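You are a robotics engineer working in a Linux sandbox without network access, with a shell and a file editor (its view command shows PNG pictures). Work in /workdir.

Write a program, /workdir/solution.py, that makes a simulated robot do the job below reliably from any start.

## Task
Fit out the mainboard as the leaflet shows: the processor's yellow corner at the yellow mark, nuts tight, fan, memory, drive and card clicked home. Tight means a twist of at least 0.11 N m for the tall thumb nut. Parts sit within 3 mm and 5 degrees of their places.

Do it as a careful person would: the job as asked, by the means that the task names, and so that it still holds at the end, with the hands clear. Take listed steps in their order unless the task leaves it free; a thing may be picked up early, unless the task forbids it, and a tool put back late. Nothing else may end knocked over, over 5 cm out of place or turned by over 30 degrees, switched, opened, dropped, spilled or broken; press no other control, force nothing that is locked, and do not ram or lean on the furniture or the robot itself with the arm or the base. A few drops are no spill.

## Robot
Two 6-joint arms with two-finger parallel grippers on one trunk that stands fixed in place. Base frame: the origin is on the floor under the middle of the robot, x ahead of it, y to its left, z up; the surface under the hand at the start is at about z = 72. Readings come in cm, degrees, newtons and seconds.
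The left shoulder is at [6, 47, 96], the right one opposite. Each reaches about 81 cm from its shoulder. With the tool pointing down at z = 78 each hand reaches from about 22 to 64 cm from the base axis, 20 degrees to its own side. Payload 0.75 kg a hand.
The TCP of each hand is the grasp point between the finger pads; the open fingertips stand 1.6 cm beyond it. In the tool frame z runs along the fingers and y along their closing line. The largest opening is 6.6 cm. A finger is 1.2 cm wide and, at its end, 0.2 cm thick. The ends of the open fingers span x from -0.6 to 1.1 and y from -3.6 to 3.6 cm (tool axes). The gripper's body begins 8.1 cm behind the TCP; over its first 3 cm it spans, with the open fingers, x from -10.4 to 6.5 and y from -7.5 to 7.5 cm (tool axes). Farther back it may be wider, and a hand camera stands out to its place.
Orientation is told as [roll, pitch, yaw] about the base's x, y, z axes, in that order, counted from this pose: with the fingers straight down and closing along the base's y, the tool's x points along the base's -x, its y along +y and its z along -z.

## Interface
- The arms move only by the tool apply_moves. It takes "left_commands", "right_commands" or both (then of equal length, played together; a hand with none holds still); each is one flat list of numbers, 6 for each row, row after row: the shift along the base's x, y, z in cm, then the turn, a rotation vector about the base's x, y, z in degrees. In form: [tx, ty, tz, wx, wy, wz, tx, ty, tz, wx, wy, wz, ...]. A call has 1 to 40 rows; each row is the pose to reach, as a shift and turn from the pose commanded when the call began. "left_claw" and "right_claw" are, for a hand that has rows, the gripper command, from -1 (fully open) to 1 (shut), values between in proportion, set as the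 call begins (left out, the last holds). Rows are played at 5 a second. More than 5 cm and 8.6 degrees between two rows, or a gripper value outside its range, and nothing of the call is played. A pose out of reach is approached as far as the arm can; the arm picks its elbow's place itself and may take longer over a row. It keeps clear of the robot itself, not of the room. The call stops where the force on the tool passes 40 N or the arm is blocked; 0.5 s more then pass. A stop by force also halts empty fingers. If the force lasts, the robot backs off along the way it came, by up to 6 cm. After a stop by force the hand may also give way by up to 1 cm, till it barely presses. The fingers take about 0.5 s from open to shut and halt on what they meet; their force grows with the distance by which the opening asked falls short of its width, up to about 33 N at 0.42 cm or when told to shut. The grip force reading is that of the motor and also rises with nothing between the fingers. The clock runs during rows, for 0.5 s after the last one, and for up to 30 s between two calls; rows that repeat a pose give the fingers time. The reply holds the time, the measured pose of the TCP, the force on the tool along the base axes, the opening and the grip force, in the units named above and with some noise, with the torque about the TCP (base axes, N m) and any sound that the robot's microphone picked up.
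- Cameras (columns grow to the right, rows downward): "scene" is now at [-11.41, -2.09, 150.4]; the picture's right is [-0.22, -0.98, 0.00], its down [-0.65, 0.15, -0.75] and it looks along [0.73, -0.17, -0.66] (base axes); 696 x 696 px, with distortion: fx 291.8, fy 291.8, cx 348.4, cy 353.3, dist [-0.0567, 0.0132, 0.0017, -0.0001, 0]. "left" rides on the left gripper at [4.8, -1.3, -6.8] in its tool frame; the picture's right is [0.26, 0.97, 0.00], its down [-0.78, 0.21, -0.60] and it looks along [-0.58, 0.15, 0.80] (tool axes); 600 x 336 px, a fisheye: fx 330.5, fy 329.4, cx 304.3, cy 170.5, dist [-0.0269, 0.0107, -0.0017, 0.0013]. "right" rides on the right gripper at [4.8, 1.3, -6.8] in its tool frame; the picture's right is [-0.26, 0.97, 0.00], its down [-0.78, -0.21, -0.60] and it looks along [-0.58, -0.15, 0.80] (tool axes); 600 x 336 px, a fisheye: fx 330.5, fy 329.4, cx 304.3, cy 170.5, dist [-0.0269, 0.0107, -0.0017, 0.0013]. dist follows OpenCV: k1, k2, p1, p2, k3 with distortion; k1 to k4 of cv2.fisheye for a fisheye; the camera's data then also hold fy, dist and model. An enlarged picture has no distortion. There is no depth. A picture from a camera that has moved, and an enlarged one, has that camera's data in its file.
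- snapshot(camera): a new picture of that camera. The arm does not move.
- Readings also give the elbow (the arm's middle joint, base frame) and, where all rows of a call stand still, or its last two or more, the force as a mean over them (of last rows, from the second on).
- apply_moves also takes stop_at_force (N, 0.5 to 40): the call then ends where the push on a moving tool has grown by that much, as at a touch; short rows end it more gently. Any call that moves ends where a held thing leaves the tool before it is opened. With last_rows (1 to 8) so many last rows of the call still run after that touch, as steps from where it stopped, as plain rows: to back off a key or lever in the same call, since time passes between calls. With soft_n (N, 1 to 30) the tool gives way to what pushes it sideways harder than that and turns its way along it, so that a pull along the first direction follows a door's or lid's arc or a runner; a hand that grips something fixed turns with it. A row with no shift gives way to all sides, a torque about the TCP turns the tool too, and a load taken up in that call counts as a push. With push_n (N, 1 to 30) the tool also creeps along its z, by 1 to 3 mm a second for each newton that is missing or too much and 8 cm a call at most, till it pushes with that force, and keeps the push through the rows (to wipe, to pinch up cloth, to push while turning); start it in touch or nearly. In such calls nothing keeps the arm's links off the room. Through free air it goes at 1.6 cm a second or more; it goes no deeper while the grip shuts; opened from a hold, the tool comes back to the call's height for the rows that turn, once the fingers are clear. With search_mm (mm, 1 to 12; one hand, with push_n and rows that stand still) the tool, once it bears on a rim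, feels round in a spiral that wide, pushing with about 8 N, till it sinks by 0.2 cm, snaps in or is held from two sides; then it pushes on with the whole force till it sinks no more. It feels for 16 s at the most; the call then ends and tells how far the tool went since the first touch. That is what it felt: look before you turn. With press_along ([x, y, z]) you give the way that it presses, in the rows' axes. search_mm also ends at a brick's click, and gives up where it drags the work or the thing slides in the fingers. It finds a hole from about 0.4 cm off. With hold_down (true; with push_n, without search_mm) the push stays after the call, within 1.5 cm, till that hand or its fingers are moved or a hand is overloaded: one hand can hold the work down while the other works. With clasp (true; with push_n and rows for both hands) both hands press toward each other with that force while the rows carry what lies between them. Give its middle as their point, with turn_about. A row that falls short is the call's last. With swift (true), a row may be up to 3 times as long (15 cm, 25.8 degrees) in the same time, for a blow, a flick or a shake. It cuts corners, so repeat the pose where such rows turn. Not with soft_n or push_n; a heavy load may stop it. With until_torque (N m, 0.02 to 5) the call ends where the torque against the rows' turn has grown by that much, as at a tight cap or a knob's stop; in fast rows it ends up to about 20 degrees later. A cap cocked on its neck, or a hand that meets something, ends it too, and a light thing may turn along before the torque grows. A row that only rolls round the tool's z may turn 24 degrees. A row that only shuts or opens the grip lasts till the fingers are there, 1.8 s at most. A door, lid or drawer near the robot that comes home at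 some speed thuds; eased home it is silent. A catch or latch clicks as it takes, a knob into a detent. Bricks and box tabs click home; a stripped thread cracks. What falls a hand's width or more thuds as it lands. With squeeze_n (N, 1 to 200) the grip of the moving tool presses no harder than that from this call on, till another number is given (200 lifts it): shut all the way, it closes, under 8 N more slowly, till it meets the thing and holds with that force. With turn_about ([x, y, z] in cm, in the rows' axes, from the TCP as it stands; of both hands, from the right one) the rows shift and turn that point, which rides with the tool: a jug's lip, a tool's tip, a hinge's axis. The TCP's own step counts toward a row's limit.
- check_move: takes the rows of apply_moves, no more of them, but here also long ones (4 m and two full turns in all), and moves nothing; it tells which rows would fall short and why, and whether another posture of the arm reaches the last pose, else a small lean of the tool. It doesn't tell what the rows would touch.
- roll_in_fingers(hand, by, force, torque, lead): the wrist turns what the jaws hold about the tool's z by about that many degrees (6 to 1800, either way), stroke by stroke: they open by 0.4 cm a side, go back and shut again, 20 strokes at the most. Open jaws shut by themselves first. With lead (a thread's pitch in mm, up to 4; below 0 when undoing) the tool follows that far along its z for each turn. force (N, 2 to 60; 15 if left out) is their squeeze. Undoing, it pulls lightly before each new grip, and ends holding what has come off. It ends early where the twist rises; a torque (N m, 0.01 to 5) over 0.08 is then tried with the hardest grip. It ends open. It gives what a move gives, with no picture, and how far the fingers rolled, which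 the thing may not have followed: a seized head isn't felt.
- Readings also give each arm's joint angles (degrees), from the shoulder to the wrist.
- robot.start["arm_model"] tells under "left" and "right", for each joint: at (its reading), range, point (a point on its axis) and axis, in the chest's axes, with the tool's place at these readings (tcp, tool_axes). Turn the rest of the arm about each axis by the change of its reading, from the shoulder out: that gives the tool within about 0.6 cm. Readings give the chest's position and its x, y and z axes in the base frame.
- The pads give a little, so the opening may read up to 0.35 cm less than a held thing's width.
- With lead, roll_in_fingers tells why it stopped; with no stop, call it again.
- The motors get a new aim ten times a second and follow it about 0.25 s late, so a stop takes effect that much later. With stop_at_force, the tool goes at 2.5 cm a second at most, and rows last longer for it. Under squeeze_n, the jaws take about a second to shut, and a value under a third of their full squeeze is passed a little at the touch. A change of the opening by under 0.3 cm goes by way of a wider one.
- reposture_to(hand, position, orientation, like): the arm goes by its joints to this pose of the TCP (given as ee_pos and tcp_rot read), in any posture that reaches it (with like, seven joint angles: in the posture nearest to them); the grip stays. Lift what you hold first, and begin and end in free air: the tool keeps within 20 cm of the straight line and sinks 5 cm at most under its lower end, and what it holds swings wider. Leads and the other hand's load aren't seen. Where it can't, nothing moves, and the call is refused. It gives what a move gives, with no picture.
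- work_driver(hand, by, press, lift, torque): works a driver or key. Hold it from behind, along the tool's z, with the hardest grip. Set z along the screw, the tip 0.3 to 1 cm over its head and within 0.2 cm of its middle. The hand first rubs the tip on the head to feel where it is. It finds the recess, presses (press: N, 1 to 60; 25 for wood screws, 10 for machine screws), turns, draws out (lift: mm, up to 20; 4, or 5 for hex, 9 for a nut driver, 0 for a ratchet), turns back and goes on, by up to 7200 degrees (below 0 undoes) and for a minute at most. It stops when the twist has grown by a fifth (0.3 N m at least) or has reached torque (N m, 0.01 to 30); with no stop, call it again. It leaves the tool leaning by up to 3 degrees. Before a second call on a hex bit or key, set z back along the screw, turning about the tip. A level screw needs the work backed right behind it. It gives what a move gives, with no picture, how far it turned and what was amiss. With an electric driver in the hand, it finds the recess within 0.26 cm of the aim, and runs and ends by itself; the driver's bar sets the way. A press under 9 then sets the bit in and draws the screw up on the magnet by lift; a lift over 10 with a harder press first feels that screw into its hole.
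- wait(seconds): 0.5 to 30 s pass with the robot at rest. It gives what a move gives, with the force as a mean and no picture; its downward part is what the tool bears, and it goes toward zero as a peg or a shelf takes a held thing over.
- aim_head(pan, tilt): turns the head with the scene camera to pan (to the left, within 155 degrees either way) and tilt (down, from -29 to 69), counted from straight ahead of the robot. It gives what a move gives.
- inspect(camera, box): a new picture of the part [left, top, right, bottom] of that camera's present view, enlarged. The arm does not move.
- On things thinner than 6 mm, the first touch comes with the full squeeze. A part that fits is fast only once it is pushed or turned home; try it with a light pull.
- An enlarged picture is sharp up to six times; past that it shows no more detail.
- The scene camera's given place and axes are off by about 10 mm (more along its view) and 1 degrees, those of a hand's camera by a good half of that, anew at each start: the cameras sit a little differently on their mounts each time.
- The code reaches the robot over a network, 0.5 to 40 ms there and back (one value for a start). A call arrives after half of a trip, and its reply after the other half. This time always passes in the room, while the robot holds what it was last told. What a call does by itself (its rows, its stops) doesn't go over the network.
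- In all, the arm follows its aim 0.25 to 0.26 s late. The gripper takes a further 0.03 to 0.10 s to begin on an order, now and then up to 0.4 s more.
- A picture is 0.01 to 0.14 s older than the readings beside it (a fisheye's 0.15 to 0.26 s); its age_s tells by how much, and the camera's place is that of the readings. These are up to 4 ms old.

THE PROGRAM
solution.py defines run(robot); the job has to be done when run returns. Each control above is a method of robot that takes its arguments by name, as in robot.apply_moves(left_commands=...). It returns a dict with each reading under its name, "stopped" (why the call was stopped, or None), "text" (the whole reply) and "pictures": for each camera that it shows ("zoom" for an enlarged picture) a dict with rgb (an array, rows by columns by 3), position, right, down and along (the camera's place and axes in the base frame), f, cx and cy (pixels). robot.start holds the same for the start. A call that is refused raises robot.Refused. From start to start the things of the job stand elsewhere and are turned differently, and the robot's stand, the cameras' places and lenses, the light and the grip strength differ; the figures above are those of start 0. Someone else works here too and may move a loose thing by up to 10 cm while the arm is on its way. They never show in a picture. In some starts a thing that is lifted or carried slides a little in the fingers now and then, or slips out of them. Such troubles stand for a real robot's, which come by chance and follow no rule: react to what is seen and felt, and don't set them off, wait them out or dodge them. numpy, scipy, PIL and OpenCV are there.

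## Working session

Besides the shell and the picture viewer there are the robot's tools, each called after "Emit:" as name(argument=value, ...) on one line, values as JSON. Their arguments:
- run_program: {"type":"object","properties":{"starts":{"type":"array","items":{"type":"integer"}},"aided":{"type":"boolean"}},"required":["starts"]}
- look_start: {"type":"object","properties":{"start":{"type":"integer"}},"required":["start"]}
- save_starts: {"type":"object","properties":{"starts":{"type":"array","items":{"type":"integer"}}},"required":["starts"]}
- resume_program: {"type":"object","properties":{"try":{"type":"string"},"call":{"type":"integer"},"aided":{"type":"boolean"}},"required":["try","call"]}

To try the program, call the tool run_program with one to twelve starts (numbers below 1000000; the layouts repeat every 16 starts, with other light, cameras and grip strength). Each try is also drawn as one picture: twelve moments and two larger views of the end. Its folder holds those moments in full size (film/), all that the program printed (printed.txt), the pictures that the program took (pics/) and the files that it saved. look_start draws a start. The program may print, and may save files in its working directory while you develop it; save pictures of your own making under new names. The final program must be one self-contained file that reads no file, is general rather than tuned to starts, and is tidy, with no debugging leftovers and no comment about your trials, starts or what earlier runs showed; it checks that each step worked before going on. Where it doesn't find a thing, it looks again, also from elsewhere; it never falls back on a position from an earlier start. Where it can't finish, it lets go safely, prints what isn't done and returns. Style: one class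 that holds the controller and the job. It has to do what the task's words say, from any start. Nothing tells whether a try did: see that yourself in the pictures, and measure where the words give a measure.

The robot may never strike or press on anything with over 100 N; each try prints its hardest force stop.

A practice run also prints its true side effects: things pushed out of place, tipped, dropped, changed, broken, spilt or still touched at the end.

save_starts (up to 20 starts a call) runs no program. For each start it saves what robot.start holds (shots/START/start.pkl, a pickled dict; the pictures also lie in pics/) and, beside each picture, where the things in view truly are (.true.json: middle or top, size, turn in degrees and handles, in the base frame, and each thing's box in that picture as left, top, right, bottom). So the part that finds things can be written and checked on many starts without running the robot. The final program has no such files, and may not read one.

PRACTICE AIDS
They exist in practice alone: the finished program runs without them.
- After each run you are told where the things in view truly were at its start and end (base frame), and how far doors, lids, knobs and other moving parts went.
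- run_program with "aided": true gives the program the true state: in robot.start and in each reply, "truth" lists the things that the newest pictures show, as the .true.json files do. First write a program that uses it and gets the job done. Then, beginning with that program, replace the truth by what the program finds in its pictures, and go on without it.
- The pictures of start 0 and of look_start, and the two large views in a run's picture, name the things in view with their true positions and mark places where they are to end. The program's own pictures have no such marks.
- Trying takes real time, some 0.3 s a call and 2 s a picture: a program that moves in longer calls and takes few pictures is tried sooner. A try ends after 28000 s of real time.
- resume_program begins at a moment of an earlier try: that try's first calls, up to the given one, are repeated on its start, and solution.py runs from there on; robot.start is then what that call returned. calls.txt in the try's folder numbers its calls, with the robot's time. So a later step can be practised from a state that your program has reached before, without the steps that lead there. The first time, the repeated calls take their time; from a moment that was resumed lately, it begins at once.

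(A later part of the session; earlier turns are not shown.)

```bash
cd /workdir; sed -n 1,420p src/g_handle.py
```

```text
    # ------------------------------------------------------------ planning

    def reach_cost(self, hand, T):
        """What it costs the arm to work at tool poses and just above them; infinite where it can't."""
        room = np.minimum(self.joints(hand, T)[1], self.joints(hand, shifted(T, 4 * Z))[1])
        return np.where((room > 3) & (T[..., 2, 2] < -0.5), (12 / room.clip(3)) ** 2, np.inf)

    def grasp_cost(self, hand, T):
        """The same for poses over the table, where the fingers should close along a level line."""
        slope, lean = T[..., 2, 1], 1 + T[..., 2, 2]
        return self.reach_cost(hand, T) + np.where(np.abs(slope) < 0.55, 15 * slope ** 2 + lean, np.inf)

    def crowding(self, T, gap, but):
        """What it costs that the gripper is near other things at T; infinite where it would touch them."""
        clear = self.clearance(place(shifted(T, 0.4 * Z), gripper_points(gap)), but)
        return 0.25 / clear if clear > 0.15 else np.inf

    def ways(self, hand, thing, at, skew=0):
        """For each grasp of a thing at a pose: its least cost, and the thing's like pose and the skew that go with it."""
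        kind = thing.kind
        choices = [(T, angle) for T in at @ kind.turns for angle in np.unique(np.linspace(-skew, skew, 5))]
        tools = np.array([T @ pose(turn=angle * Z) for T, angle in choices]) @ np.array([g.pose for g in kind.grasps])[:, None]
        costs = self.grasp_cost(hand, tools) + [abs(angle) / 3 for _, angle in choices]
        best = np.zeros(len(costs), int)
        for g, row in enumerate(costs):
            for best[g] in np.argsort(row)[:np.isfinite(row).sum()]:
                row[best[g]] += self.crowding(tools[g, best[g]], kind.grasps[g].gap, thing)
                if np.isfinite(row[best[g]]):
                    break
        return Record(cost=costs[np.arange(len(costs)), best] + [g.cost for g in kind.grasps], choice=[choices[k] for k in best])

    def free_spots(self, thing, turn, period, support):
        """Poses on the blue board or the pedestal where a thing so turned has room, the handiest for both arms first."""
        kind, heights = thing.kind, height_map(self.standing(thing))
        spots = place(self.kit_pose, [(*PEDESTAL, 0)] + [(x, y, 0) for x in range(-13, 10) for y in range(-30, 31)])[:, :2]
        middle = height_at(heights, spots[:, None] + square(support, support))
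        level = middle.max(1)
        firm = (middle.min(1) > level - 0.01) & ((np.abs(level - KIT_TOP) < 0.05) | (np.arange(len(spots)) == 0))
        shoulders = np.array([place(self.base, hand.arm.shoulder)[:2] for hand in self.hands])
        order = np.argsort(np.linalg.norm(spots[:, None] - shoulders, axis=2).max(1))
        yaws = np.array([pose(turn=yaw * Z) for yaw in np.arange(0, period, 15)])
        poses = np.array([pose((*spots[k], level[k])) for k in order if firm[k]])[:, None] @ yaws
        low, high = (pick(place(pose(turn=turn), kind.form.corners), 0) for pick in (np.min, np.max))
        foot = np.array([(x, y, 0, 1) for x in np.linspace(-1, 1, 12) for y in np.linspace(-1, 1, 12)])
        foot[:, :2] *= (high - low)[:2] / 2 + 1
        under = height_at(heights, np.einsum('syij,fj->syfi', poses[..., :2, :], foot)).max(-1)
        poses = poses[under < poses[..., 2, 3] + 0.01][:200000 // (len(kind.turns) * len(kind.grasps))]
        return poses @ pose(-np.r_[(low + high)[:2] / 2, low[2]], turn)

    def by_way_of_the_table(self, thing, take, give, limit):
        """The best move that sets a thing down where it can be taken up in a better way, if it costs less than limit."""
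        kind = thing.kind
        spots = np.concatenate([self.free_spots(thing, 0 * Z, 360 / len(kind.turns), 0.7)]
                               + [self.free_spots(thing, turn, 360, 2.2) for turn in kind.lying if thing.pose[2, 2] < 0.5])
        if not len(spots):
            return None
        tools = (spots[:, None] @ kind.turns)[:, :, None] @ np.array([grasp.pose for grasp in kind.grasps])
        there = np.stack([self.grasp_cost(hand, tools) for hand in self.hands], 1)
        ease = 0.7 * np.array([grasp.cost for grasp in kind.grasps])
        legs = [(there + np.array([way.cost - less for way in ways])[:, None]).reshape(len(spots), -1)
                for ways, less in ((take, ease), (give, 0))]
        total = legs[0].min(1) + legs[1].min(1) + DETOUR
        for k in np.argsort(total)[:min(300, (total < limit).sum())]:
            picks = [np.unravel_index(leg[k].argmin(), there.shape[1:]) for leg in legs]
            if np.isfinite(sum(self.crowding(tools[k, t, g], kind.grasps[g].gap, thing) for _, t, g in picks)):
                h, t, g = picks[0]
                return Record(cost=total[k], h=h, g=g, to=spots[k] @ kind.turns[t], last=False, meeting=None)

    def meeting(self, grasps):
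        """Where the left and the right hand can both hold a thing with these grasps: its pose and the cost."""
        axes = np.array([grasp.pose[:3, 2] for grasp in grasps])
        down, across = unit(axes[0] + axes[1]), unit(axes[0] - axes[1])
        upright = inv(pose(grasps[0].pose[:3, 3], np.c_[np.cross(across, down), -across, -down]))
        poses = np.array([self.base @ pose((x, y, TABLE + 19), yaw * Z) @ pose(turn=-lean * Y) @ upright
                          for x in (28, 33, 38) for y in (-8, 0, 8) for yaw in (-25, 0, 25) for lean in (0, 15)])
        costs = sum(self.reach_cost(hand, poses @ grasp.pose) + self.reach_cost(hand, poses @ grasp.pose @ pose(-8 * Z))
                    for hand, grasp in zip(self.hands, grasps)) / 2
        return poses[costs.argmin()], costs.min()

    def from_hand_to_hand(self, thing, take, give, limit):
        """The best move in which one hand passes a thing to the other, if it costs less than limit."""
        grasps = thing.kind.grasps
        jaws = {gap: shape(gripper(gap), 9) for gap in {size for grasp in grasps for size in (grasp.width, grasp.gap)}}
        total, best = np.array([take[h].cost[:, None] + give[1 - h].cost for h in (0, 1)]) + DETOUR + 2, None
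        for h, g, second in zip(*np.unravel_index(np.argsort(total, None), total.shape)):
            if not total[h, g, second] < limit:
                break
            pair = grasps[g], grasps[second]
            if 0.35 > pair[0].pose[:3, 2] @ pair[1].pose[:3, 2] > -0.35 and all(
                    apart(jaws[a.width], a.pose, place(b.pose @ pose(-back * Z), gripper_points(size))) > 0.4
                    for a, b in (pair, pair[::-1]) for size, back in ((b.width, 0), (b.gap, 0), (b.gap, 1.5))):
                meeting, cost = self.meeting(pair[::1 - 2 * h])
                if total[h, g, second] + cost < limit:
                    limit = total[h, g, second] + cost - 0.5
                    best = Record(cost=limit + 0.5, h=h, g=g, to=give[1 - h].choice[second][0], last=True,
                                  meeting=meeting, regrasp=pair[1])
        return best

    def plan(self, thing, goal):
        """The next move of a thing: straight to its goal, from hand to hand, or by way of the table."""
        kind = thing.kind
        take = [self.ways(hand, thing, thing.pose, kind.skew) for hand in self.hands]
        give = [self.ways(hand, thing, goal) for hand in self.hands]
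        cost = np.array([a.cost + b.cost for a, b in zip(take, give)]) - [grasp.cost for grasp in kind.grasps]
        h, g = np.unravel_index(np.where(np.isnan(cost), np.inf, cost).argmin(), cost.shape)
        move = Record(cost=cost[h, g], h=h, g=g, to=give[h].choice[g][0], last=True, meeting=None)
        if kind.stands and move.cost > DETOUR:
            move = self.by_way_of_the_table(thing, take, give, move.cost) or move
        if move.cost > 3 * DETOUR:
            move = self.from_hand_to_hand(thing, take, give, move.cost) or move
        move.thing, move.hand, move.grasp = thing, self.hands[move.h], kind.grasps[move.g]
        thing.pose, move.skew = take[move.h].choice[move.g]
        return move

    # ------------------------------------------------------------ taking and putting

    def sight(self, hand, thing, shift, turn, margin=None):
        """Looks at a thing and corrects its pose, which is known to about so many cm and degrees unless it was disturbed."""
        corners = place(self.pose_of(thing), thing.kind.skin)
        view = self.look(hand, margin and (corners[:, None] + margin * np.r_[np.eye(3), -np.eye(3)]).reshape(-1, 3))
        prior, holder, tool = self.pose_of(thing), self.holder(thing), self.tool(hand)
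        if holder is hand:
            covs = [spread_about(place(tool, TIP), prior, tool, [a, .05, a], [1, b, 1]) for a, b in ((shift, turn), (.6, 12))]
        else:
            covs = [spread_about(corners.mean(0), prior, np.eye(4), a, b) for a, b in ((shift, turn), (.5 + shift, 8))]
        found = judge(view, thing.form, prior, *covs, self.bench + self.in_the_way(view, thing))
        self.say('sight', thing.kind.name, view.placed, found.rival, found.count, step_to(found.pose, prior))  #DEV
        self.show(view, thing, found.pose, prior)  #DEV
        if found.support < (0.3 if holder else 0.4):
            thing.missed.append(corners.mean(0))
            raise RuntimeError(f"the {thing.kind.name} isn't where it was")
        if holder:
            thing.grip = inv(self.tool(holder)) @ found.pose
        else:
            thing.pose = found.pose
        return step_to(found.pose @ pose(thing.form.centre), prior @ pose(thing.form.centre))

    def set_gap(self, hand, gap, squeeze=200):
        hand.gap = gap
        self.command([(hand, [hand.row])], squeeze_n=squeeze)

    def set_load(self, hand, thing):
        hand.held = thing
        hand.lag[LOAD], hand.lag_doubt[LOAD], hand.lag_doubt[:, LOAD] = 0, 0, 0
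        if thing:
            hand.lag[LOAD], hand.lag_doubt[LOAD, LOAD] = thing.kind.weight, (0.5 * thing.kind.weight) ** 2

    def grips(self, hand):
        return 0.8 * hand.grasp.width - 0.15 < self.reply[hand.side + '_finger_gap'] < hand.grasp.width + 0.4

    def over(self, thing, tool, more):
        """The tool's pose, drawn back till the fingertips clear a thing by so much."""
        up = approach(tool)[:, 2]
        near = place(self.pose_of(thing), thing.kind.skin) - place(tool, TIP)
        return shifted(tool, up * ((near @ up)[np.abs(near @ approach(tool)[:, 0]) < 3].max(initial=0) + more))

    def close_on(self, hand, thing, grasp, skew=0):
        """Brings the open fingers down round a thing, looking on the way, and shuts them."""
        def target():
            return self.pose_of(thing) @ pose(turn=skew * Z) @ grasp.pose

        self.come_down(hand, self.over(thing, target(), 0.6), TIP, (.3, .3, 1))
        self.sight(hand, thing, .15, 1, 2)
        miss = self.come_down(hand, target(), TIP, (.2, min(.2, (grasp.gap - grasp.width) / 4), min(.25, thing.form.high[:, 2].max() / 3)))
        self.say('at grasp', step_to(target(), self.tool(hand)))  #DEV
        if miss > 3:
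            raise RuntimeError(f"the fingers don't get round the {thing.kind.name}")
        self.set_gap(hand, 0)
        self.say('gap', self.reply[hand.side + '_finger_gap'], self.reply[hand.side + '_grip_force'])  #DEV
        if not self.grips(hand):
            raise RuntimeError(f'the fingers missed the {thing.kind.name}')
        tip = pose(TIP)
        free = step_to(inv(self.tool(hand)) @ target() @ tip, tip) * [1, 0, 1, 0, 1, 0]
        return nudge(tip, free) @ inv(grasp.pose @ tip)

    def pick(self, move, goal):
        """Takes up a thing, unless a closer look shows it at its goal already, or calls for a new plan."""
        hand, thing = move.hand, move.thing
        hand.grasp, hand.gap = move.grasp, OPEN if move.skew else move.grasp.gap
        self.travel(hand, self.over(thing, thing.pose @ pose(turn=move.skew * Z) @ move.grasp.pose, 2.6))
        level = np.abs(thing.pose[2, :3]).max() > 0.9995
        change = self.sight(hand, thing, .5, (1, 1, 2) if level else 4)
        if self.sits(thing, goal) and not thing.kind.clicks:
            thing.done, thing.pose = True, goal
        if thing.done or np.linalg.norm(change[:3]) > 1.5 or np.linalg.norm(change[3:]) > 6:
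            return
        thing.grip = self.close_on(hand, thing, move.grasp, move.skew)
        hand.source, thing.pose = self.tool(hand) @ thing.grip, None
        self.set_load(hand, thing)
        self.slide(hand, shifted(self.tool(hand), 2.5 * Z))
        self.sight(hand, thing, .1, 1, 2)

    def hand_over(self, move):
        """Passes the held thing to the other hand, in free air."""
        giver, taker, thing = move.hand, self.other(move.hand), move.thing
        taker.grasp, taker.gap = move.regrasp, move.regrasp.gap
        self.travel(giver, move.meeting @ inv(thing.grip))
        self.sight(giver, thing, .1, 1)
        self.travel(taker, self.pose_of(thing) @ move.regrasp.pose @ pose(-8 * Z))
        self.sight(taker, thing, .6, 3)
        self.slide(taker, self.over(thing, self.pose_of(thing) @ move.regrasp.pose, 2.5), 8)
        self.sight(taker, thing, .25, 2)
        thing.grip, taker.source = self.close_on(taker, thing, move.regrasp), self.kit_pose @ thing.kind.home
        self.set_load(giver, None)
        self.set_load(taker, thing)
        self.set_gap(giver, move.grasp.gap)
        self.slide(giver, self.tool(giver) @ pose(-8 * Z), 6)
        self.park(giver)
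        self.sight(taker, thing, .15, 2)

    def bear_down(self, hand, to, force):
        """Lowers the held thing toward a pose and presses it down with about that force."""
        path, count = self.straight(hand, to @ inv(hand.held.grip), 2), int(force / 5) + 1
        tip = forward(hand.arm, path[-1])[0][:3, :3] @ TIP
        lead = (lever(tip) @ jacobian(hand.arm, path[-1]))[2] * -force / (100 * DEG * STIFFNESS)
        rows = self.lead_rows(hand, path, True)[0][:-3]
        rows += [rows[-1] + lead * (k + 1) / count for k in range(count)]
        self.press(hand, rows + rows[-1:] * 2)
        self.say('down', force, step_to(to, self.pose_of(hand.held)), self.reply[hand.side + '_force'])  #DEV

    def feel_in(self, hand, force):
        """Feels round for the place right under the held thing, and pushes it in."""
        down = inv(offset(hand.error[BASE]) @ self.base)[:3, :3] @ -Z
        self.press(hand, [hand.row] * 3, push_n=force, search_mm=4, press_along=down.tolist())

    def press(self, hand, rows, **options):
        """Plays rows in touch with the mainboard."""
        self.command([(hand, rows)], **options)
        self.doubt_board(0.2 if options else 0.03)
        if not self.grips(hand):
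            raise RuntimeError('the fingers lost their hold')

    def relax(self, hand):
        self.command([(hand, np.linspace(hand.row, self.aim_for(hand, hand.q), 4)[1:])])

    def line_up(self, hand, to, height):
        """Brings the held thing right above a pose; most exactly where it has to enter a place of some height."""
        thing = hand.held
        self.travel(hand, shifted(to, (height + 2) * Z) @ inv(thing.grip))
        self.sight(hand, thing, .08, 1, 3)
        self.come_down(hand, shifted(to, (height + 0.9) * Z) @ inv(thing.grip), thing.grip[:3, 3], (.4, .4, .6))
        self.sight(hand, thing, .06, .7, 2)
        if height:
            self.come_down(hand, shifted(to, (height + 0.25) * Z) @ inv(thing.grip), thing.grip[:3, 3], (.1, .1, .3))
        self.say('settled', step_to(shifted(to, (height + .25) * Z), self.pose_of(thing)))  #DEV

    def let_go(self, hand):
        thing = hand.held
        self.relax(hand)
        thing.pose = self.pose_of(thing)
        self.set_load(hand, None)
        self.set_gap(hand, hand.grasp.gap)
        self.slide(hand, self.over(thing, self.tool(hand), 1))

    def sits(self, thing, goal):
        """Whether a thing is seen to be down in its place."""
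        off = min((step_to(self.pose_of(thing) @ turn, goal) for turn in thing.kind.turns), key=lambda step: abs(step[5]))
        if np.hypot(*off[:2]) < 2: self.say('sits', off)  #DEV
        return np.hypot(*off[:2]) < 0.17 and off[2] < 0.55 * thing.kind.entry and np.hypot(*off[3:5]) < 3.5 and (
            abs(off[5]) < 3 or len(thing.kind.turns) > 4)

    def click_home(self, hand, goal, snaps):
        """Presses the held thing down ever harder till it is heard to snap in."""
        thing = hand.held
        for force in (8, 15, 22):
            if self.snaps == snaps and force == 15 and self.pose_of(thing)[2, 3] > goal[2, 3] + 0.35:
                self.feel_in(hand, 10)
            if self.snaps == snaps:
                here = self.pose_of(thing)
                self.bear_down(hand, shifted(here, min(goal[2, 3] - here[2, 3], 0) * Z), force)
        return self.snaps > snaps

    def lay_in(self, hand, goal):
        """Sees whether the held thing is down in its place; if it isn't, and no nut, feels for the place."""
        thing = hand.held
        for feel in (not thing.kind.screws, False):
            self.relax(hand)
            self.sight(hand, thing, .08, 1, 3)
            if self.sits(thing, goal) or not feel:
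                return self.sits(thing, goal)
            self.feel_in(hand, 6)

    def put(self, hand, move):
        """Sets the held thing down as planned; after tries that failed, a little to one side or another."""
        thing, kind, snaps = move.thing, move.thing.kind, self.snaps
        aim = shifted(move.to, place(pose(turn=137 * thing.tries * Z), 0.04 * min(thing.tries, 3) * X))
        thing.tries += move.last
        self.line_up(hand, aim, kind.entry * move.last)
        checkpoint(self, 'lined')  #DEV
        self.bear_down(hand, aim, 1)
        if move.last and not (self.click_home(hand, move.to, snaps) if kind.clicks else self.lay_in(hand, move.to)):
            raise RuntimeError(f"the {kind.name} doesn't go home")
        thing.done = move.last and kind.clicks
        self.let_go(hand)
        self.sight(hand, thing, .15, 1.5, 2)
        if thing.done: self.sits(thing, move.to)  #DEV
        if thing.done or move.last and self.sits(thing, move.to):
            thing.done, thing.pose = True, move.to

    def put_back(self, hand):
        """Returns the held thing to where it came from."""
        self.travel(hand, shifted(hand.source, 2.5 * Z) @ inv(hand.held.grip))
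        self.bear_down(hand, hand.source, 1)
        self.let_go(hand)

    # ------------------------------------------------------------ screwing

    def stance(self, thing, height, span):
        """How best to pinch a nut at a height and roll by the span either way, clear of the heatsink and nearly flat on the nut."""
        rolls = np.array([pose(turn=angle * Z) for angle in np.linspace(-span, span, 3 + span // 16)])
        angles = np.array([(way, lean, roll) for lean in range(0, 39, 3) for way in range(0, 360 if lean else 1, 15)
                           for roll in range(0, 360, 12)])
        poses, lean = np.tile(np.eye(4), (len(angles), 1, 1)), angles[:, 1]
        poses[:, :3, :3] = Rotation.from_euler('ZYZ', angles, degrees=True).as_matrix() @ DOWN
        tilt = np.arcsin(np.abs(poses[:, 2] @ rolls[:, :, 1].T).max(1)) / DEG
        poses[:, :3, 3] = thing.pose[:3, 3] + np.outer(height - tilt / 200, Z)
        costs = np.array([np.where(np.abs(self.joints(hand, poses)[0][:, 5]) + span < 172, 2 * self.reach_cost(hand, poses), np.inf)
                          + 1.5 * (hand is not self.move.hand) for hand in self.hands])
        costs += (lean / 15) ** 2 + np.where(tilt < 20, (tilt / 15) ** 2, np.inf) + 150 / span
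        for h, k in zip(*np.unravel_index(np.argsort(costs, None)[:np.isfinite(costs).sum()], costs.shape)):
            sweep = [place(T, gripper_points(NUT_GAP) - PINCH) for T in poses[k] @ rolls]
            if self.clearance(np.concatenate(sweep), thing) > 0.2:
                self.say('stance', span, self.hands[h].side, angles[k], round(costs[h, k], 1), self.joints(self.hands[h], poses[k])[0].round())  #DEV
                return Record(cost=costs[h, k], hand=self.hands[h], pose=poses[k] @ pose(-PINCH), span=span, lean=lean[k])
        return Record(cost=np.inf)

    def swivel(self, hand, centre, angle, level):
        """Rolls the last joint to an angle, while the wrist keeps the fingers round the upright through a point.

        If asked, the arm joins in slowly, and keeps the fingers at the point's height and their closing line level."""
        free, held = ([0, 2, 3, 4], 4) if level else ([3, 4], 2)
        q, path = hand.q.copy(), []
        for q[5] in np.linspace(q[5], angle, int(abs(angle - q[5]) / (7 if level else 24)) + 2):
            for _ in range(2):
                T, steps = self.tool(hand, q), jacobian(hand.arm, q)
                slopes = np.r_[(lever(T[:3, :3] @ PINCH) @ steps)[:3], [0.03 * np.cross(T[:3, 1], Z) @ steps[3:]]][:held, free]
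                miss = np.r_[centre - place(T, PINCH), -0.03 * T[2, 1] / DEG][:held]
                q[free] += slopes.T @ np.linalg.solve(slopes @ slopes.T + 2e-4 * np.eye(held), miss)
            path.append(q.copy())
        moving = np.isin(np.arange(6), [*free, 5])
        rows = [np.where(moving, row, hand.row) for row in self.lead_rows(hand, path, False)[0]]
        if self.command([(hand, rows[:1] * (hand.gap > 0) + rows[hand.gap == 0:-3])], swift=True):
            raise RuntimeError('the hand was stopped')

    def feel_centre(self, hand, centre, seen):
        """A nut's centre, between where it was seen and where the fingers that are shut on it have gone."""
        if not 1.25 < self.reply[hand.side + '_finger_gap'] < 2.15:
            raise RuntimeError('the fingers slid off the nut')
        across = unit(self.tool(hand)[:3, 1] * [1, 1, 0])
        return centre + 0.6 * across * ((place(self.tool(hand), PINCH) - centre) @ across) + 0.2 * (seen - centre)

    def strokes(self, thing, angle, firm):
        """Turns a nut toward an angle: with a light grip in long strokes, or with the hardest in short and level ones.

        For each stroke it gives how far a free nut follows, and the twist at the end."""
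        stance = min((self.stance(thing, 3.05, 20) if firm else self.stance(thing, 3.2, span)
                      for span in ([20] if firm else [161, 60, 40, 28])), key=lambda stance: stance.cost)
        if np.isinf(stance.cost):
            raise RuntimeError('no hand can turn the nut')
        hand, upright = stance.hand, np.cos(stance.lean * DEG)
        count = int(np.ceil(angle / upright / 2 / stance.span))
        half = hand.arm.sense * angle / upright / count / 2
        self.move.hand, hand.gap, hand.grasp = hand, NUT_GAP, Record(gap=NUT_GAP)
        centre = seen = place(stance.pose, PINCH)
        self.travel(hand, shifted(stance.pose, 2.5 * Z))
        self.look(hand, centre + [(x, y, -3) for x, y in square(5, 5)])
        self.come_down(hand, stance.pose, PINCH, (.2, .2, .25))
        middle = hand.q[5]
        for _ in range(min(count, 18)):
            hand.gap = NUT_GAP
            self.swivel(hand, centre, middle - half, firm)
            astray = centre - place(self.tool(hand), PINCH)
            if np.linalg.norm(astray) > 0.35:
                self.come_down(hand, shifted(self.tool(hand), astray), PINCH, (.2, .2, .25))
            self.set_gap(hand, 0, 200 if firm else 10)
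            centre = self.feel_centre(hand, centre, seen)
            self.swivel(hand, centre, middle + half, firm)
            self.doubt_board(0.03)
            twist = (-self.read_tool(hand.side)[:3, 2] @ self.reply[hand.side + '_wrist_torque'] - ROLL_FRICTION) / upright
            self.say('stroke', round(2 * half), 'twist', round(twist, 3), 'astray', astray, place(self.tool(hand), PINCH) - centre, centre - seen, 'tilt', round(self.tool(hand)[2, 1] / DEG), self.reply[hand.side + '_finger_gap'], self.reply[hand.side + '_grip_force'], self.nut_truth(thing))  #DEV
            yield angle / count, twist
            centre = self.feel_centre(hand, centre, seen)

    def tighten(self, thing):
        """Turns a nut firmly till the twist shows it to be tight or still loose, and gives that twist."""
        twists = []
        for _, twist in self.strokes(thing, 400, True):
            twists.append(twist)
            if len(twists) > 4 and not 0.4 * TIGHT < np.mean(twists[-4:]) < 1.1 * TIGHT:
                break
        return np.mean(twists[-4:])

    def leave_nut(self, thing):
        hand = self.move.hand
        self.set_gap(hand, NUT_GAP)
        self.doubt_board(0.1)
        self.slide(hand, shifted(self.tool(hand), max(thing.pose[2, 3] + 5.2 - place(self.tool(hand), TIP)[2], 0.5) * Z))

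    def check_nut(self, thing, rise):
        """Makes sure that a nut is still on its stud, about so far above its seat."""
        seat, hand = thing.pose, self.move.hand
        thing.done, thing.pose = False, shifted(seat, rise * Z)
        self.travel(hand, self.vantage(hand, place(seat, 2 * Z), 14))
        self.sight(hand, thing, .25, 1, 2)
        if np.linalg.norm((thing.pose - seat)[:2, 3]) > 0.4:
            raise RuntimeError('the nut is off its stud')
        thing.done, thing.pose = True, seat

    def screw_down(self, thing):
        """Runs a nut down and tightens it."""
        if getattr(self, 'no_screw', 0): return  #DEV
        thing.pose, to_go, twists = shifted(thing.pose, -SCREW_TRAVEL * Z), RUN_DOWN, [0]
        for _ in range(10):
            try:
                if to_go > 50:
                    for turn, _ in self.strokes(thing, to_go, False):
                        to_go -= turn
                else:
                    twists.append(self.tighten(thing))
```

```bash
cd /workdir; sed -n 420,530p src/g_handle.py; cat src/e_parts.py src/e_arm.py; cat dev/harness.py; cat tools/res.sh tools/dev.sh tools/build.py tools/ed.py
```

```text
                    twists.append(self.tighten(thing))
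                    to_go = 620 * (twists[-1] < 0.4 * TIGHT)
                self.leave_nut(thing)
            except Exception as mishap:
                print(f'Tightening a nut: {mishap}')
                self.say('MISHAP', mishap if isinstance(mishap, RuntimeError) else traceback.format_exc())  #DEV
                self.take_over(self.move.hand)
                self.leave_nut(thing)
                self.check_nut(thing, SCREW_TRAVEL * to_go / RUN_DOWN)
            self.say('screw', round(to_go), np.round(twists, 3))  #DEV
            if twists[-1] > TIGHT:
                return
            if np.sum(np.array(twists) > 0.4 * TIGHT) > 1:
                break
        print(f"The twist of a nut reads only {twists[-1]:.2f} N m.")

    # ------------------------------------------------------------ the job

    def recover(self, patient):
        """Gets the hands clear after a mishap. Unless it is patient with a thing that is still held, it looks round anew."""
        for hand in self.hands:
            self.take_over(hand)
            if hand.held and not self.grips(hand):
                hand.held.near = np.r_[self.pose_of(hand.held)[:2, 3], KIT_TOP]
                self.set_load(hand, None)
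            if hand.gap == 0 and not hand.held:
                self.set_gap(hand, hand.grasp.gap)
            if self.clearance(place(self.tool(hand), self.body(hand))) < 1.5:
                self.slide(hand, self.raised(hand, self.tool(hand), 2.5))
        holder = next((hand for hand in self.hands if hand.held), None)
        if holder and not patient:
            self.put_back(holder)
        if not (holder and patient):
            self.park(*self.hands)
            self.survey([self.scene_view(middle) for middle in REGIONS])

    def advance(self, kind, goal):
        """Makes the next move that brings a part of this kind to its place."""
        if not any(hand.held for hand in self.hands):
            self.move = min((self.plan(thing, goal) for thing in self.things if thing.kind is kind and not thing.done),
                            key=lambda move: move.cost)
            self.say('PLAN', kind.name, self.move.hand.side, round(self.move.cost, 1), 'pitch', self.move.grasp.pitch, self.move.grasp.shift, 'skew', self.move.skew, self.move.last, self.move.meeting is not None and (self.move.regrasp.pitch, self.move.regrasp.shift))  #DEV
            if np.isinf(self.move.cost):
                raise RuntimeError(f'no hand can get at the {kind.name}')
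            self.pick(self.move, goal)
        if self.move.hand.held and self.move.meeting is not None:
            self.hand_over(self.move)
        if self.holder(self.move.thing):
            self.put(self.holder(self.move.thing), self.move)

    def install(self, kind, goal):
        """Brings a part of this kind to its place, trying again after mishaps."""
        mishaps, self.move = 0, None
        for _ in range(12):
            try:
                self.advance(kind, goal)
                if self.move.thing.done and kind.screws:
                    checkpoint(self, 'screw')  #DEV
                    self.screw_down(self.move.thing)
            except Exception as mishap:
                mishaps += 1
                print(f'Fitting the {kind.name}: {mishap}')
                self.say('MISHAP', mishap if isinstance(mishap, RuntimeError) else traceback.format_exc()); assert mishaps < 5 and self.reply['time_s'] < getattr(self, 'cap', 1700)  #DEV
                self.recover(patient=mishaps % 3 > 0)
            if self.move and self.move.thing.done:
                return
        raise RuntimeError(f"the {kind.name} can't be fitted")

    def prepare(self):
        for hand in self.hands:
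            self.take_over(hand)
        self.command([(hand, self.sweep(hand, hand.q, self.joints(hand, self.parking(hand))[0])) for hand in self.hands])
        self.survey(self.find_board())
        for hand in self.hands[::-1]:
            self.calibrate(hand)

    def fit_out(self):
        for kind in self.kinds:
            for goal in kind.places:
                if any(thing.done and thing.kind is kind and np.linalg.norm((thing.pose - goal)[:2, 3]) < 1 for thing in self.things): continue  #DEV
                if kind.name not in getattr(self, 'only', [kind.name]): continue  #DEV
                checkpoint(self, kind.name)  #DEV
                self.install(kind, goal)

    def withdraw(self):
        """Sets down whatever is still held, and takes both hands away."""
        for hand in self.hands:
            try:
                if hand.held:
                    self.take_over(hand)
                    self.put_back(hand)
                self.set_gap(hand, max(hand.gap, hand.grasp.gap if hand.grasp else OPEN))
                self.park(hand)
            except Exception as mishap:
                print(f'Withdrawing the {hand.side} hand: {mishap}')

    def run(self):
        try:
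            self.prepare()
            self.fit_out()
        except Exception as failure:
            print(f'Giving up: {failure}')
            self.say(traceback.format_exc())  #DEV
        self.withdraw()
        missing = [thing.kind.name for thing in self.things if not thing.done]
        print('Not fitted: ' + ', '.join(missing) if missing else 'All parts are fitted.')


# ---------------------------------------------------------------- how the parts are held, and where they go

# A nut goes down its stud by so much, is down after so many degrees, and is tight at this twist.
SCREW_TRAVEL, RUN_DOWN, TIGHT = .43, 2570, .11
NUT_GAP, PINCH = 2.3, np.array([.15, 0, 1.15])


def pinches(tip, closing, width, most, approach=-Z, cost=0.0, aside=()):
    """Tool poses in a part's frame, pitched about the closing line, with the fingertips' lowest corner at tip or aside of it."""
    found = []
    for y in (closing, -closing):
        for pitch in np.arange(-most, most + 1, 5):
            z = place(pose(turn=y * pitch), approach)
            turn = np.c_[np.cross(y, z), y, z]
            at = np.array(tip) - approach * 0.5 * abs(np.sin(pitch * DEG)) - turn @ TIP
            for shift in (0, *aside, *np.negative(aside)):
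                found.append(Record(pose=pose(at + shift * np.cross(y, approach), turn), width=width,
                                    pitch=pitch, shift=shift,  #DEV
                                    gap=min(OPEN, width + 1.2), cost=cost + (pitch / 20) ** 2 + (shift / 1.5) ** 2))
    return found


def nut_pinches():
    """Tool poses round a nut's head. Those cost more in which the head hides the nut's foot from the camera."""
    return [Record(pose=pose(3.1 * Z, pitch * Y) @ pose(turn=DOWN) @ pose(.35 * Z - TIP), width=1.6, gap=2.8,
                   pitch=pitch, shift=0,  #DEV
                   cost=min((pitch / 20) ** 2, 8) + 8 * (5 < pitch < 55)) for pitch in range(-115, 116, 5)]


def part(name, solids, turns, home, places, entry, weight, grasps, lying=(), clicks=False, screws=False, skew=0):
    """A kind of part. It looks the same after each of `turns` turns, and meets its place `entry` above the seat.

    It may also rest in the `lying` turns, and may be taken askew by `skew` degrees, as the fingers set it straight."""
    form = shape(solids)
    grasps = [g for g in grasps if apart(form, np.eye(4), place(g.pose, gripper_points(min(OPEN, g.width + 1)))) > 0.1]
    tilted = [(pose(turn=15 * axis) @ pose(turn=turn))[:3, :3] for turn in (0 * Z, *lying) for axis in (X, -X, Y, -Y)]
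    return Record(name=name, form=form, skin=skin(form), grasps=grasps, places=[pose(at) for at in places], clicks=clicks,
                  turns=np.array([pose(turn=360 * k / turns * Z) for k in range(turns)]), home=home,
                  rests=[([0 * Z], 360 / turns), (lying, 360), (tilted, 360)], entry=entry, weight=weight, skew=skew,
                  lying=lying, screws=screws, stands=home[1, 3] > 0)


def parts():
    """The kinds of parts, in the leaflet's order."""
    seat, slots = np.array([*SOCKET, BOARD_TOP + .4]), BOARD_TOP + .2
    cooler, pedestal = seat + .45 * Z, pose((*PEDESTAL, KIT_TOP + 1))

    def both(tip, width, most, **more):
        return pinches(tip, X, width, most, **more) + pinches(tip, Y, width, most, **more)

    return [
        part('processor', processor(), 1, pedestal, [seat], .3, .3, both((0, 0, 0), 3.75, 35), skew=20),
        part('heatsink', heatsink(), 2, pedestal, [cooler], 1.35, 2, both((0, 0, 1), 5.64, 45, aside=[1.4]), skew=15),
        part('nut', nut(), 24, pedestal, [cooler + (x, y, .45 + SCREW_TRAVEL) for x, y in square(*STUDS)], .5, .3,
             nut_pinches() + pinches((-.2, 0, 1.9), Z, 3.8, 0, -X, cost=10), [82 * Y], screws=True),
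        part('fan', fan(), 4, pedestal, [cooler + 2.4 * Z], .5, .3, pinches((0, 0, .3), Y, 5, 40), clicks=True, skew=25),
        part('stick', stick(), 1, pose((*STICK_HOLDERS[0], KIT_TOP), -90 * Z), [(*at, slots) for at in MEMORY_SLOTS], .6, .3,
             pinches((0, 0, 2.2), Y, .7, 30, aside=[1.6])
             + [g for k in (1, -1) for g in pinches((0, .25 * k, 1.8), Z, 3.6, 35, k * Y, aside=[1.6, 3.2])],
             [90 * X, -90 * X], True),
        part('drive', drive(), 1, pose((*DRIVE_HOLDER, KIT_TOP)), [(*DRIVE_PORT, slots)], .6, .1,
             pinches((0, 0, 2.2), X, .8, 30) + pinches((0, 0, 2.2), Y, 2.6, 55, cost=.5), [90 * Y], True),
        part('card', card(), 1, pose((*CARD_HOLDER, KIT_TOP)), [(*CARD_SLOT, slots)], .6, 1.5,
             pinches((-.7, 0, 4.4), X, 1.55, 30, aside=[1.6, 3]) + pinches((-.55, 0, 3.1), Z, 6.2, 35, -X, aside=[1.6, 3])
             + pinches((-.3, 0, 3.6), Z, 4.66, 35, X, aside=[1.6, 3]), [-90 * Y, 90 * Y], True)]

# ---------------------------------------------------------------- the arms' kinematics

DOWN = np.diag([-1.0, 1.0, -1.0])
JOINTS = [0, 1, 3, 4, 5, 6]


def arm_of(model, chest):
    """An arm's joint axes, ranges and link lengths, from the robot's description of it."""
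    points, axes = place(chest, np.array(model['point'])[JOINTS]), unit(np.array(model['axis'])[JOINTS]) @ chest[:3, :3].T
    at, tool = np.array(model['at'])[JOINTS], chest @ pose(model['tcp'], np.transpose(model['tool_axes']))
    upper, fore = points[2] - points[1], points[4] - points[2]
    return Record(shoulder=points[1], sense=np.sign(axes[0, 2]), range=np.array(model['range'])[JOINTS],
                  upper=np.linalg.norm(upper), fore=np.linalg.norm(fore), hand=np.linalg.norm(tool[:3, 3] - points[4]),
                  crank=np.arccos(unit(upper) @ unit(fore)) / DEG - at[2])


def forward(arm, q):
    """The tool's pose at joint angles q, and the joints' places and axes."""
    s = arm.sense
    links = [(0, s * Z, q[0]), (0, Y, q[1] - arm.crank), (arm.upper, Y, q[2] + arm.crank),
             (0, s * Z, q[3]), (arm.fore, Y, q[4]), (0, s * Z, q[5])]
    T, points, axes = pose(arm.shoulder), [], []
    for length, axis, angle in links:
        T = T @ pose(length * Z, axis * angle)
        points.append(T[:3, 3])
        axes.append(T[:3, :3] @ axis)
    return T @ pose(arm.hand * Z), np.array(points), np.array(axes)


def jacobian(arm, q):
    """The tool's step (cm, degrees) for a degree of each joint."""
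    T, points, axes = forward(arm, q)
    return np.r_[np.cross(axes, T[:3, 3] - points).T * DEG, axes.T]


def inverse(arm, T, offsets=0):
    """Joint readings for tool poses (elbow up), and by how many degrees they stay clear of limits and full stretch."""
    wrist = T[..., :3, 3] - arm.hand * T[..., :3, 2] - arm.shoulder
    out, up = np.hypot(wrist[..., 0], wrist[..., 1]), wrist[..., 2]
    fold = (out ** 2 + up ** 2 - arm.upper ** 2 - arm.fore ** 2) / (2 * arm.upper * arm.fore)
    bend = np.arccos(fold.clip(-1, 1))
    swing = np.arctan2(wrist[..., 1], wrist[..., 0])
    lean = np.arctan2(out, up) - np.arctan2(arm.fore * np.sin(bend), arm.upper + arm.fore * np.cos(bend))
    fore = Rotation.from_euler('ZY', np.stack([swing, lean + bend], -1).reshape(-1, 2)).as_matrix()
    rest = np.swapaxes(fore, 1, 2).reshape(*swing.shape, 3, 3) @ T[..., :3, :3]
    q = np.stack([arm.sense * swing, lean + arm.crank * DEG, bend - arm.crank * DEG,
                  arm.sense * np.arctan2(rest[..., 1, 2], rest[..., 0, 2]), np.arccos(rest[..., 2, 2].clip(-1, 1)),
                  arm.sense * np.arctan2(rest[..., 2, 1], -rest[..., 2, 0])], -1) / DEG - offsets
    room = np.minimum(q - arm.range[:, 0], arm.range[:, 1] - q).min(-1)
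    trunk = np.linalg.norm((wrist + arm.shoulder)[..., :2], axis=-1)
    room = np.minimum.reduce([room, bend / DEG - 8 - 100 * (fold - 1).clip(0), q[..., 4] - 12, 100 - np.abs(q[..., 3]),
                              3 * (trunk - 21)])
    return q, room


def approach(tool):
    """The axes by which a tool comes to a thing: across its closing line, along that line, and up at right angles to it."""
    up = unit(Z - tool[:3, 1] * tool[2, 1])
    return np.c_[np.cross(tool[:3, 1], up), tool[:3, 1], up]
exec(open('/workdir/dev/lib.py').read())
exec(compile(''.join(open(f).read() for f in sorted(glob.glob('/workdir/src/[f-y]_*.py'))), 'fitter', 'exec'))
import traceback
class Proxy:
    def __init__(s, robot):
        s.robot, s.start, s.Refused, s.log, s.n = robot, robot.start, robot.Refused, [], 0
        s.file = open('log.txt', 'w'); s.t0 = time.time(); s.now = robot.start.get('time_s', 0)
    def say(s, *a): print(f'[{s.n} {s.now:.0f}s]', *a, file=s.file, flush=True)
    def __getattr__(s, name):
        def call(**k):
            r = getattr(s.robot, name)(**k); s.n += 1; s.now = r.get('time_s', s.now)
            s.log.append((name, k, {a: b for a, b in r.items() if a != 'pictures'}))
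            if name not in ('snapshot', 'inspect'):
                odd = [l for l in r['text'].split('\n') if not l.startswith(('time_s', 'left_', 'right_', 'chest', 'head pan', 'left joints allow', 'right joints allow'))]
                odd = [l.replace('(the readings are from after the stop); the commanded pose is now the measured one', '') for l in odd if l and not l.startswith('stops so far')]
                if odd: s.say(name, odd)
            return r
        return call
def truth_things(f, truth):
    b = np.array([t['centre'] for t in truth if t['name'] == 'test mainboard'][0]); B = pose([b[0], b[1], 72])
    return B, [(KIND[t['name']], inv(B) @ true_pose(t), t) for t in truth if t['name'] in KIND]
def _say(self, *a): self.robot.say(*a)
def _show(self, view, thing=None, T=None, prior=None):
    v = Record(**vars(view) | dict(rgb=cv2.imencode('.png', view.rgb.astype(np.uint8))[1], blurred={}, jaws=None))
    pickle.dump((v, thing and thing.kind.name, T, prior, [(t.kind.name, self.pose_of(t)) for t in self.things if t is not thing], [(self.tool(h), self.opening(h), h.held is thing) for h in self.hands if h.camera.pose is view.pose]), open(f'view_{self.robot.n:04d}.pkl', 'wb'))
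    things = [(self.board, np.eye(4))] + ([(thing.form, T)] if thing is not None else []) + ([view.jaws] if view.jaws else [])
    cv2.imwrite(f'ov_{self.robot.n:04d}.jpg', overlay(view, things, self.in_the_way(view, thing)[:-1] + self.bench[1:], s=1, count=400), [1, 92])
Fitter.say, Fitter.show = _say, _show
def _nut_truth(self, thing):
    if not getattr(self.robot, 'watch', False): return ''
    x = [x for x in self.robot.snapshot(camera=self.move.hand.side)['truth'] if x['name'] == 'tall thumb nut']
    p = place(inv(self.base), thing.pose[:3, 3]); a = min(x, key=lambda a: np.linalg.norm(np.array(a['centre']) - p), default=None)
    return a and (a['centre'], a['yaw'])
Fitter.nut_truth = _nut_truth
def checkpoint(f, name=''):
    class Pk(pickle.Pickler):
        def persistent_id(s, o):
            for k in f.kinds:
                if o is k: return ('kind', k.name)
                if o is k.form: return ('form', k.name)
    d = {k: v for k, v in f.__dict__.items() if k not in ('robot', 'bench', 'room', 'board', 'kit', 'kinds')}
    for v in [f.scene] + [h.camera for h in f.hands]: v.blurred = {}; v.rgb = np.zeros(v.rgb.shape, np.uint8)
    d['reply'] = {k: v for k, v in f.reply.items() if k != 'pictures'}
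    import gzip
    with gzip.open(f'state_{f.robot.n}.pkl', 'wb') as o: Pk(o).dump(d)
    f.say('checkpoint', name)
def restore(R, run, call):
    import gzip
    f = Fitter.__new__(Fitter); f.kinds = parts(); K = {k.name: k for k in f.kinds}
    class Up(pickle.Unpickler):
        def persistent_load(s, p): return K[p[1]] if p[0] == 'kind' else K[p[1]].form
    f.__dict__.update(Up(gzip.open(glob.glob(f'/workdir/runs/{run}*/state_{call}.pkl')[0], 'rb')).load())
    f.robot = R; R.n = call; R.now = f.reply['time_s']
    f.board, f.kit, f.room = shape(mainboard()), shape(kit_board()), shape(surroundings(), 50)
    return f
def aided_start(R):
    f = Fitter(R); B, TH = truth_things(f, R.start['truth']); f.base = inv(B)
    for x in f.things: x.pose = None
    for k, T, t in TH: next(x for x in f.things if x.kind.name == k and x.pose is None).pose = T
    return f
#!/bin/bash
# res.sh run call [pre]
python - "$@" <<'P'
import sys
s=open('/workdir/dev/resume.py').read().replace('RUN',sys.argv[1]).replace('CALL',sys.argv[2]).replace('PRE',sys.argv[3] if len(sys.argv)>3 else 'pass')
open('/workdir/solution.py','w').write(s)
P
#!/bin/bash
# dev.sh 'python statements on f'
python - "$@" <<'P'
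import sys
open('/workdir/solution.py','w').write(f'''exec(open('/workdir/dev/harness.py').read())
def run(robot):
    R=Proxy(robot); R.say('wall', time.strftime('%X')); f=Fitter(R); {sys.argv[1] if len(sys.argv)>1 else 'pass'}
    f.run(); R.say('wall', time.strftime('%X'))
    pickle.dump(R.log,open('log.pkl','wb'))
''')
P
import glob, re
head = '''"""Fits out a mainboard with two arms: processor, heatsink, thumb nuts, fan, memory, drive and graphics card.

The parts are modelled as convex solids and found by fitting their edges to pictures. The mainboard, seen by the
hands' cameras, serves to learn each arm's errors. A planner picks for every part the hand and the grasp, and, where
no hand can both take and fit it, a detour by way of the table or from hand to hand.
"""
'''
text = head + ''.join(l for f in sorted(glob.glob('/workdir/src/[a-y]_*.py')) for l in open(f) if not l.rstrip().endswith('#DEV'))
text += '\n\ndef run(robot):\n    Fitter(robot).run()\n'
text = re.sub(r'\n{4,}', '\n\n\n', text)
compile(text, 'solution.py', 'exec')
open('/workdir/solution.py', 'w').write(text)
print(len(text.split('\n')), 'lines')
def sub(f,a,b,n=1):
    s=open(f).read(); assert s.count(a)>=1,(f,a); open(f,'w').write(s.replace(a,b) if n==0 else s.replace(a,b,n))
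A,B,C,D,EA,EP,F,G=['/workdir/src/'+x+'.py' for x in ('a_geo','b_solids','c_models','d_vision','e_arm','e_parts','f_class','g_handle')]
H='/workdir/dev/harness.py'
```

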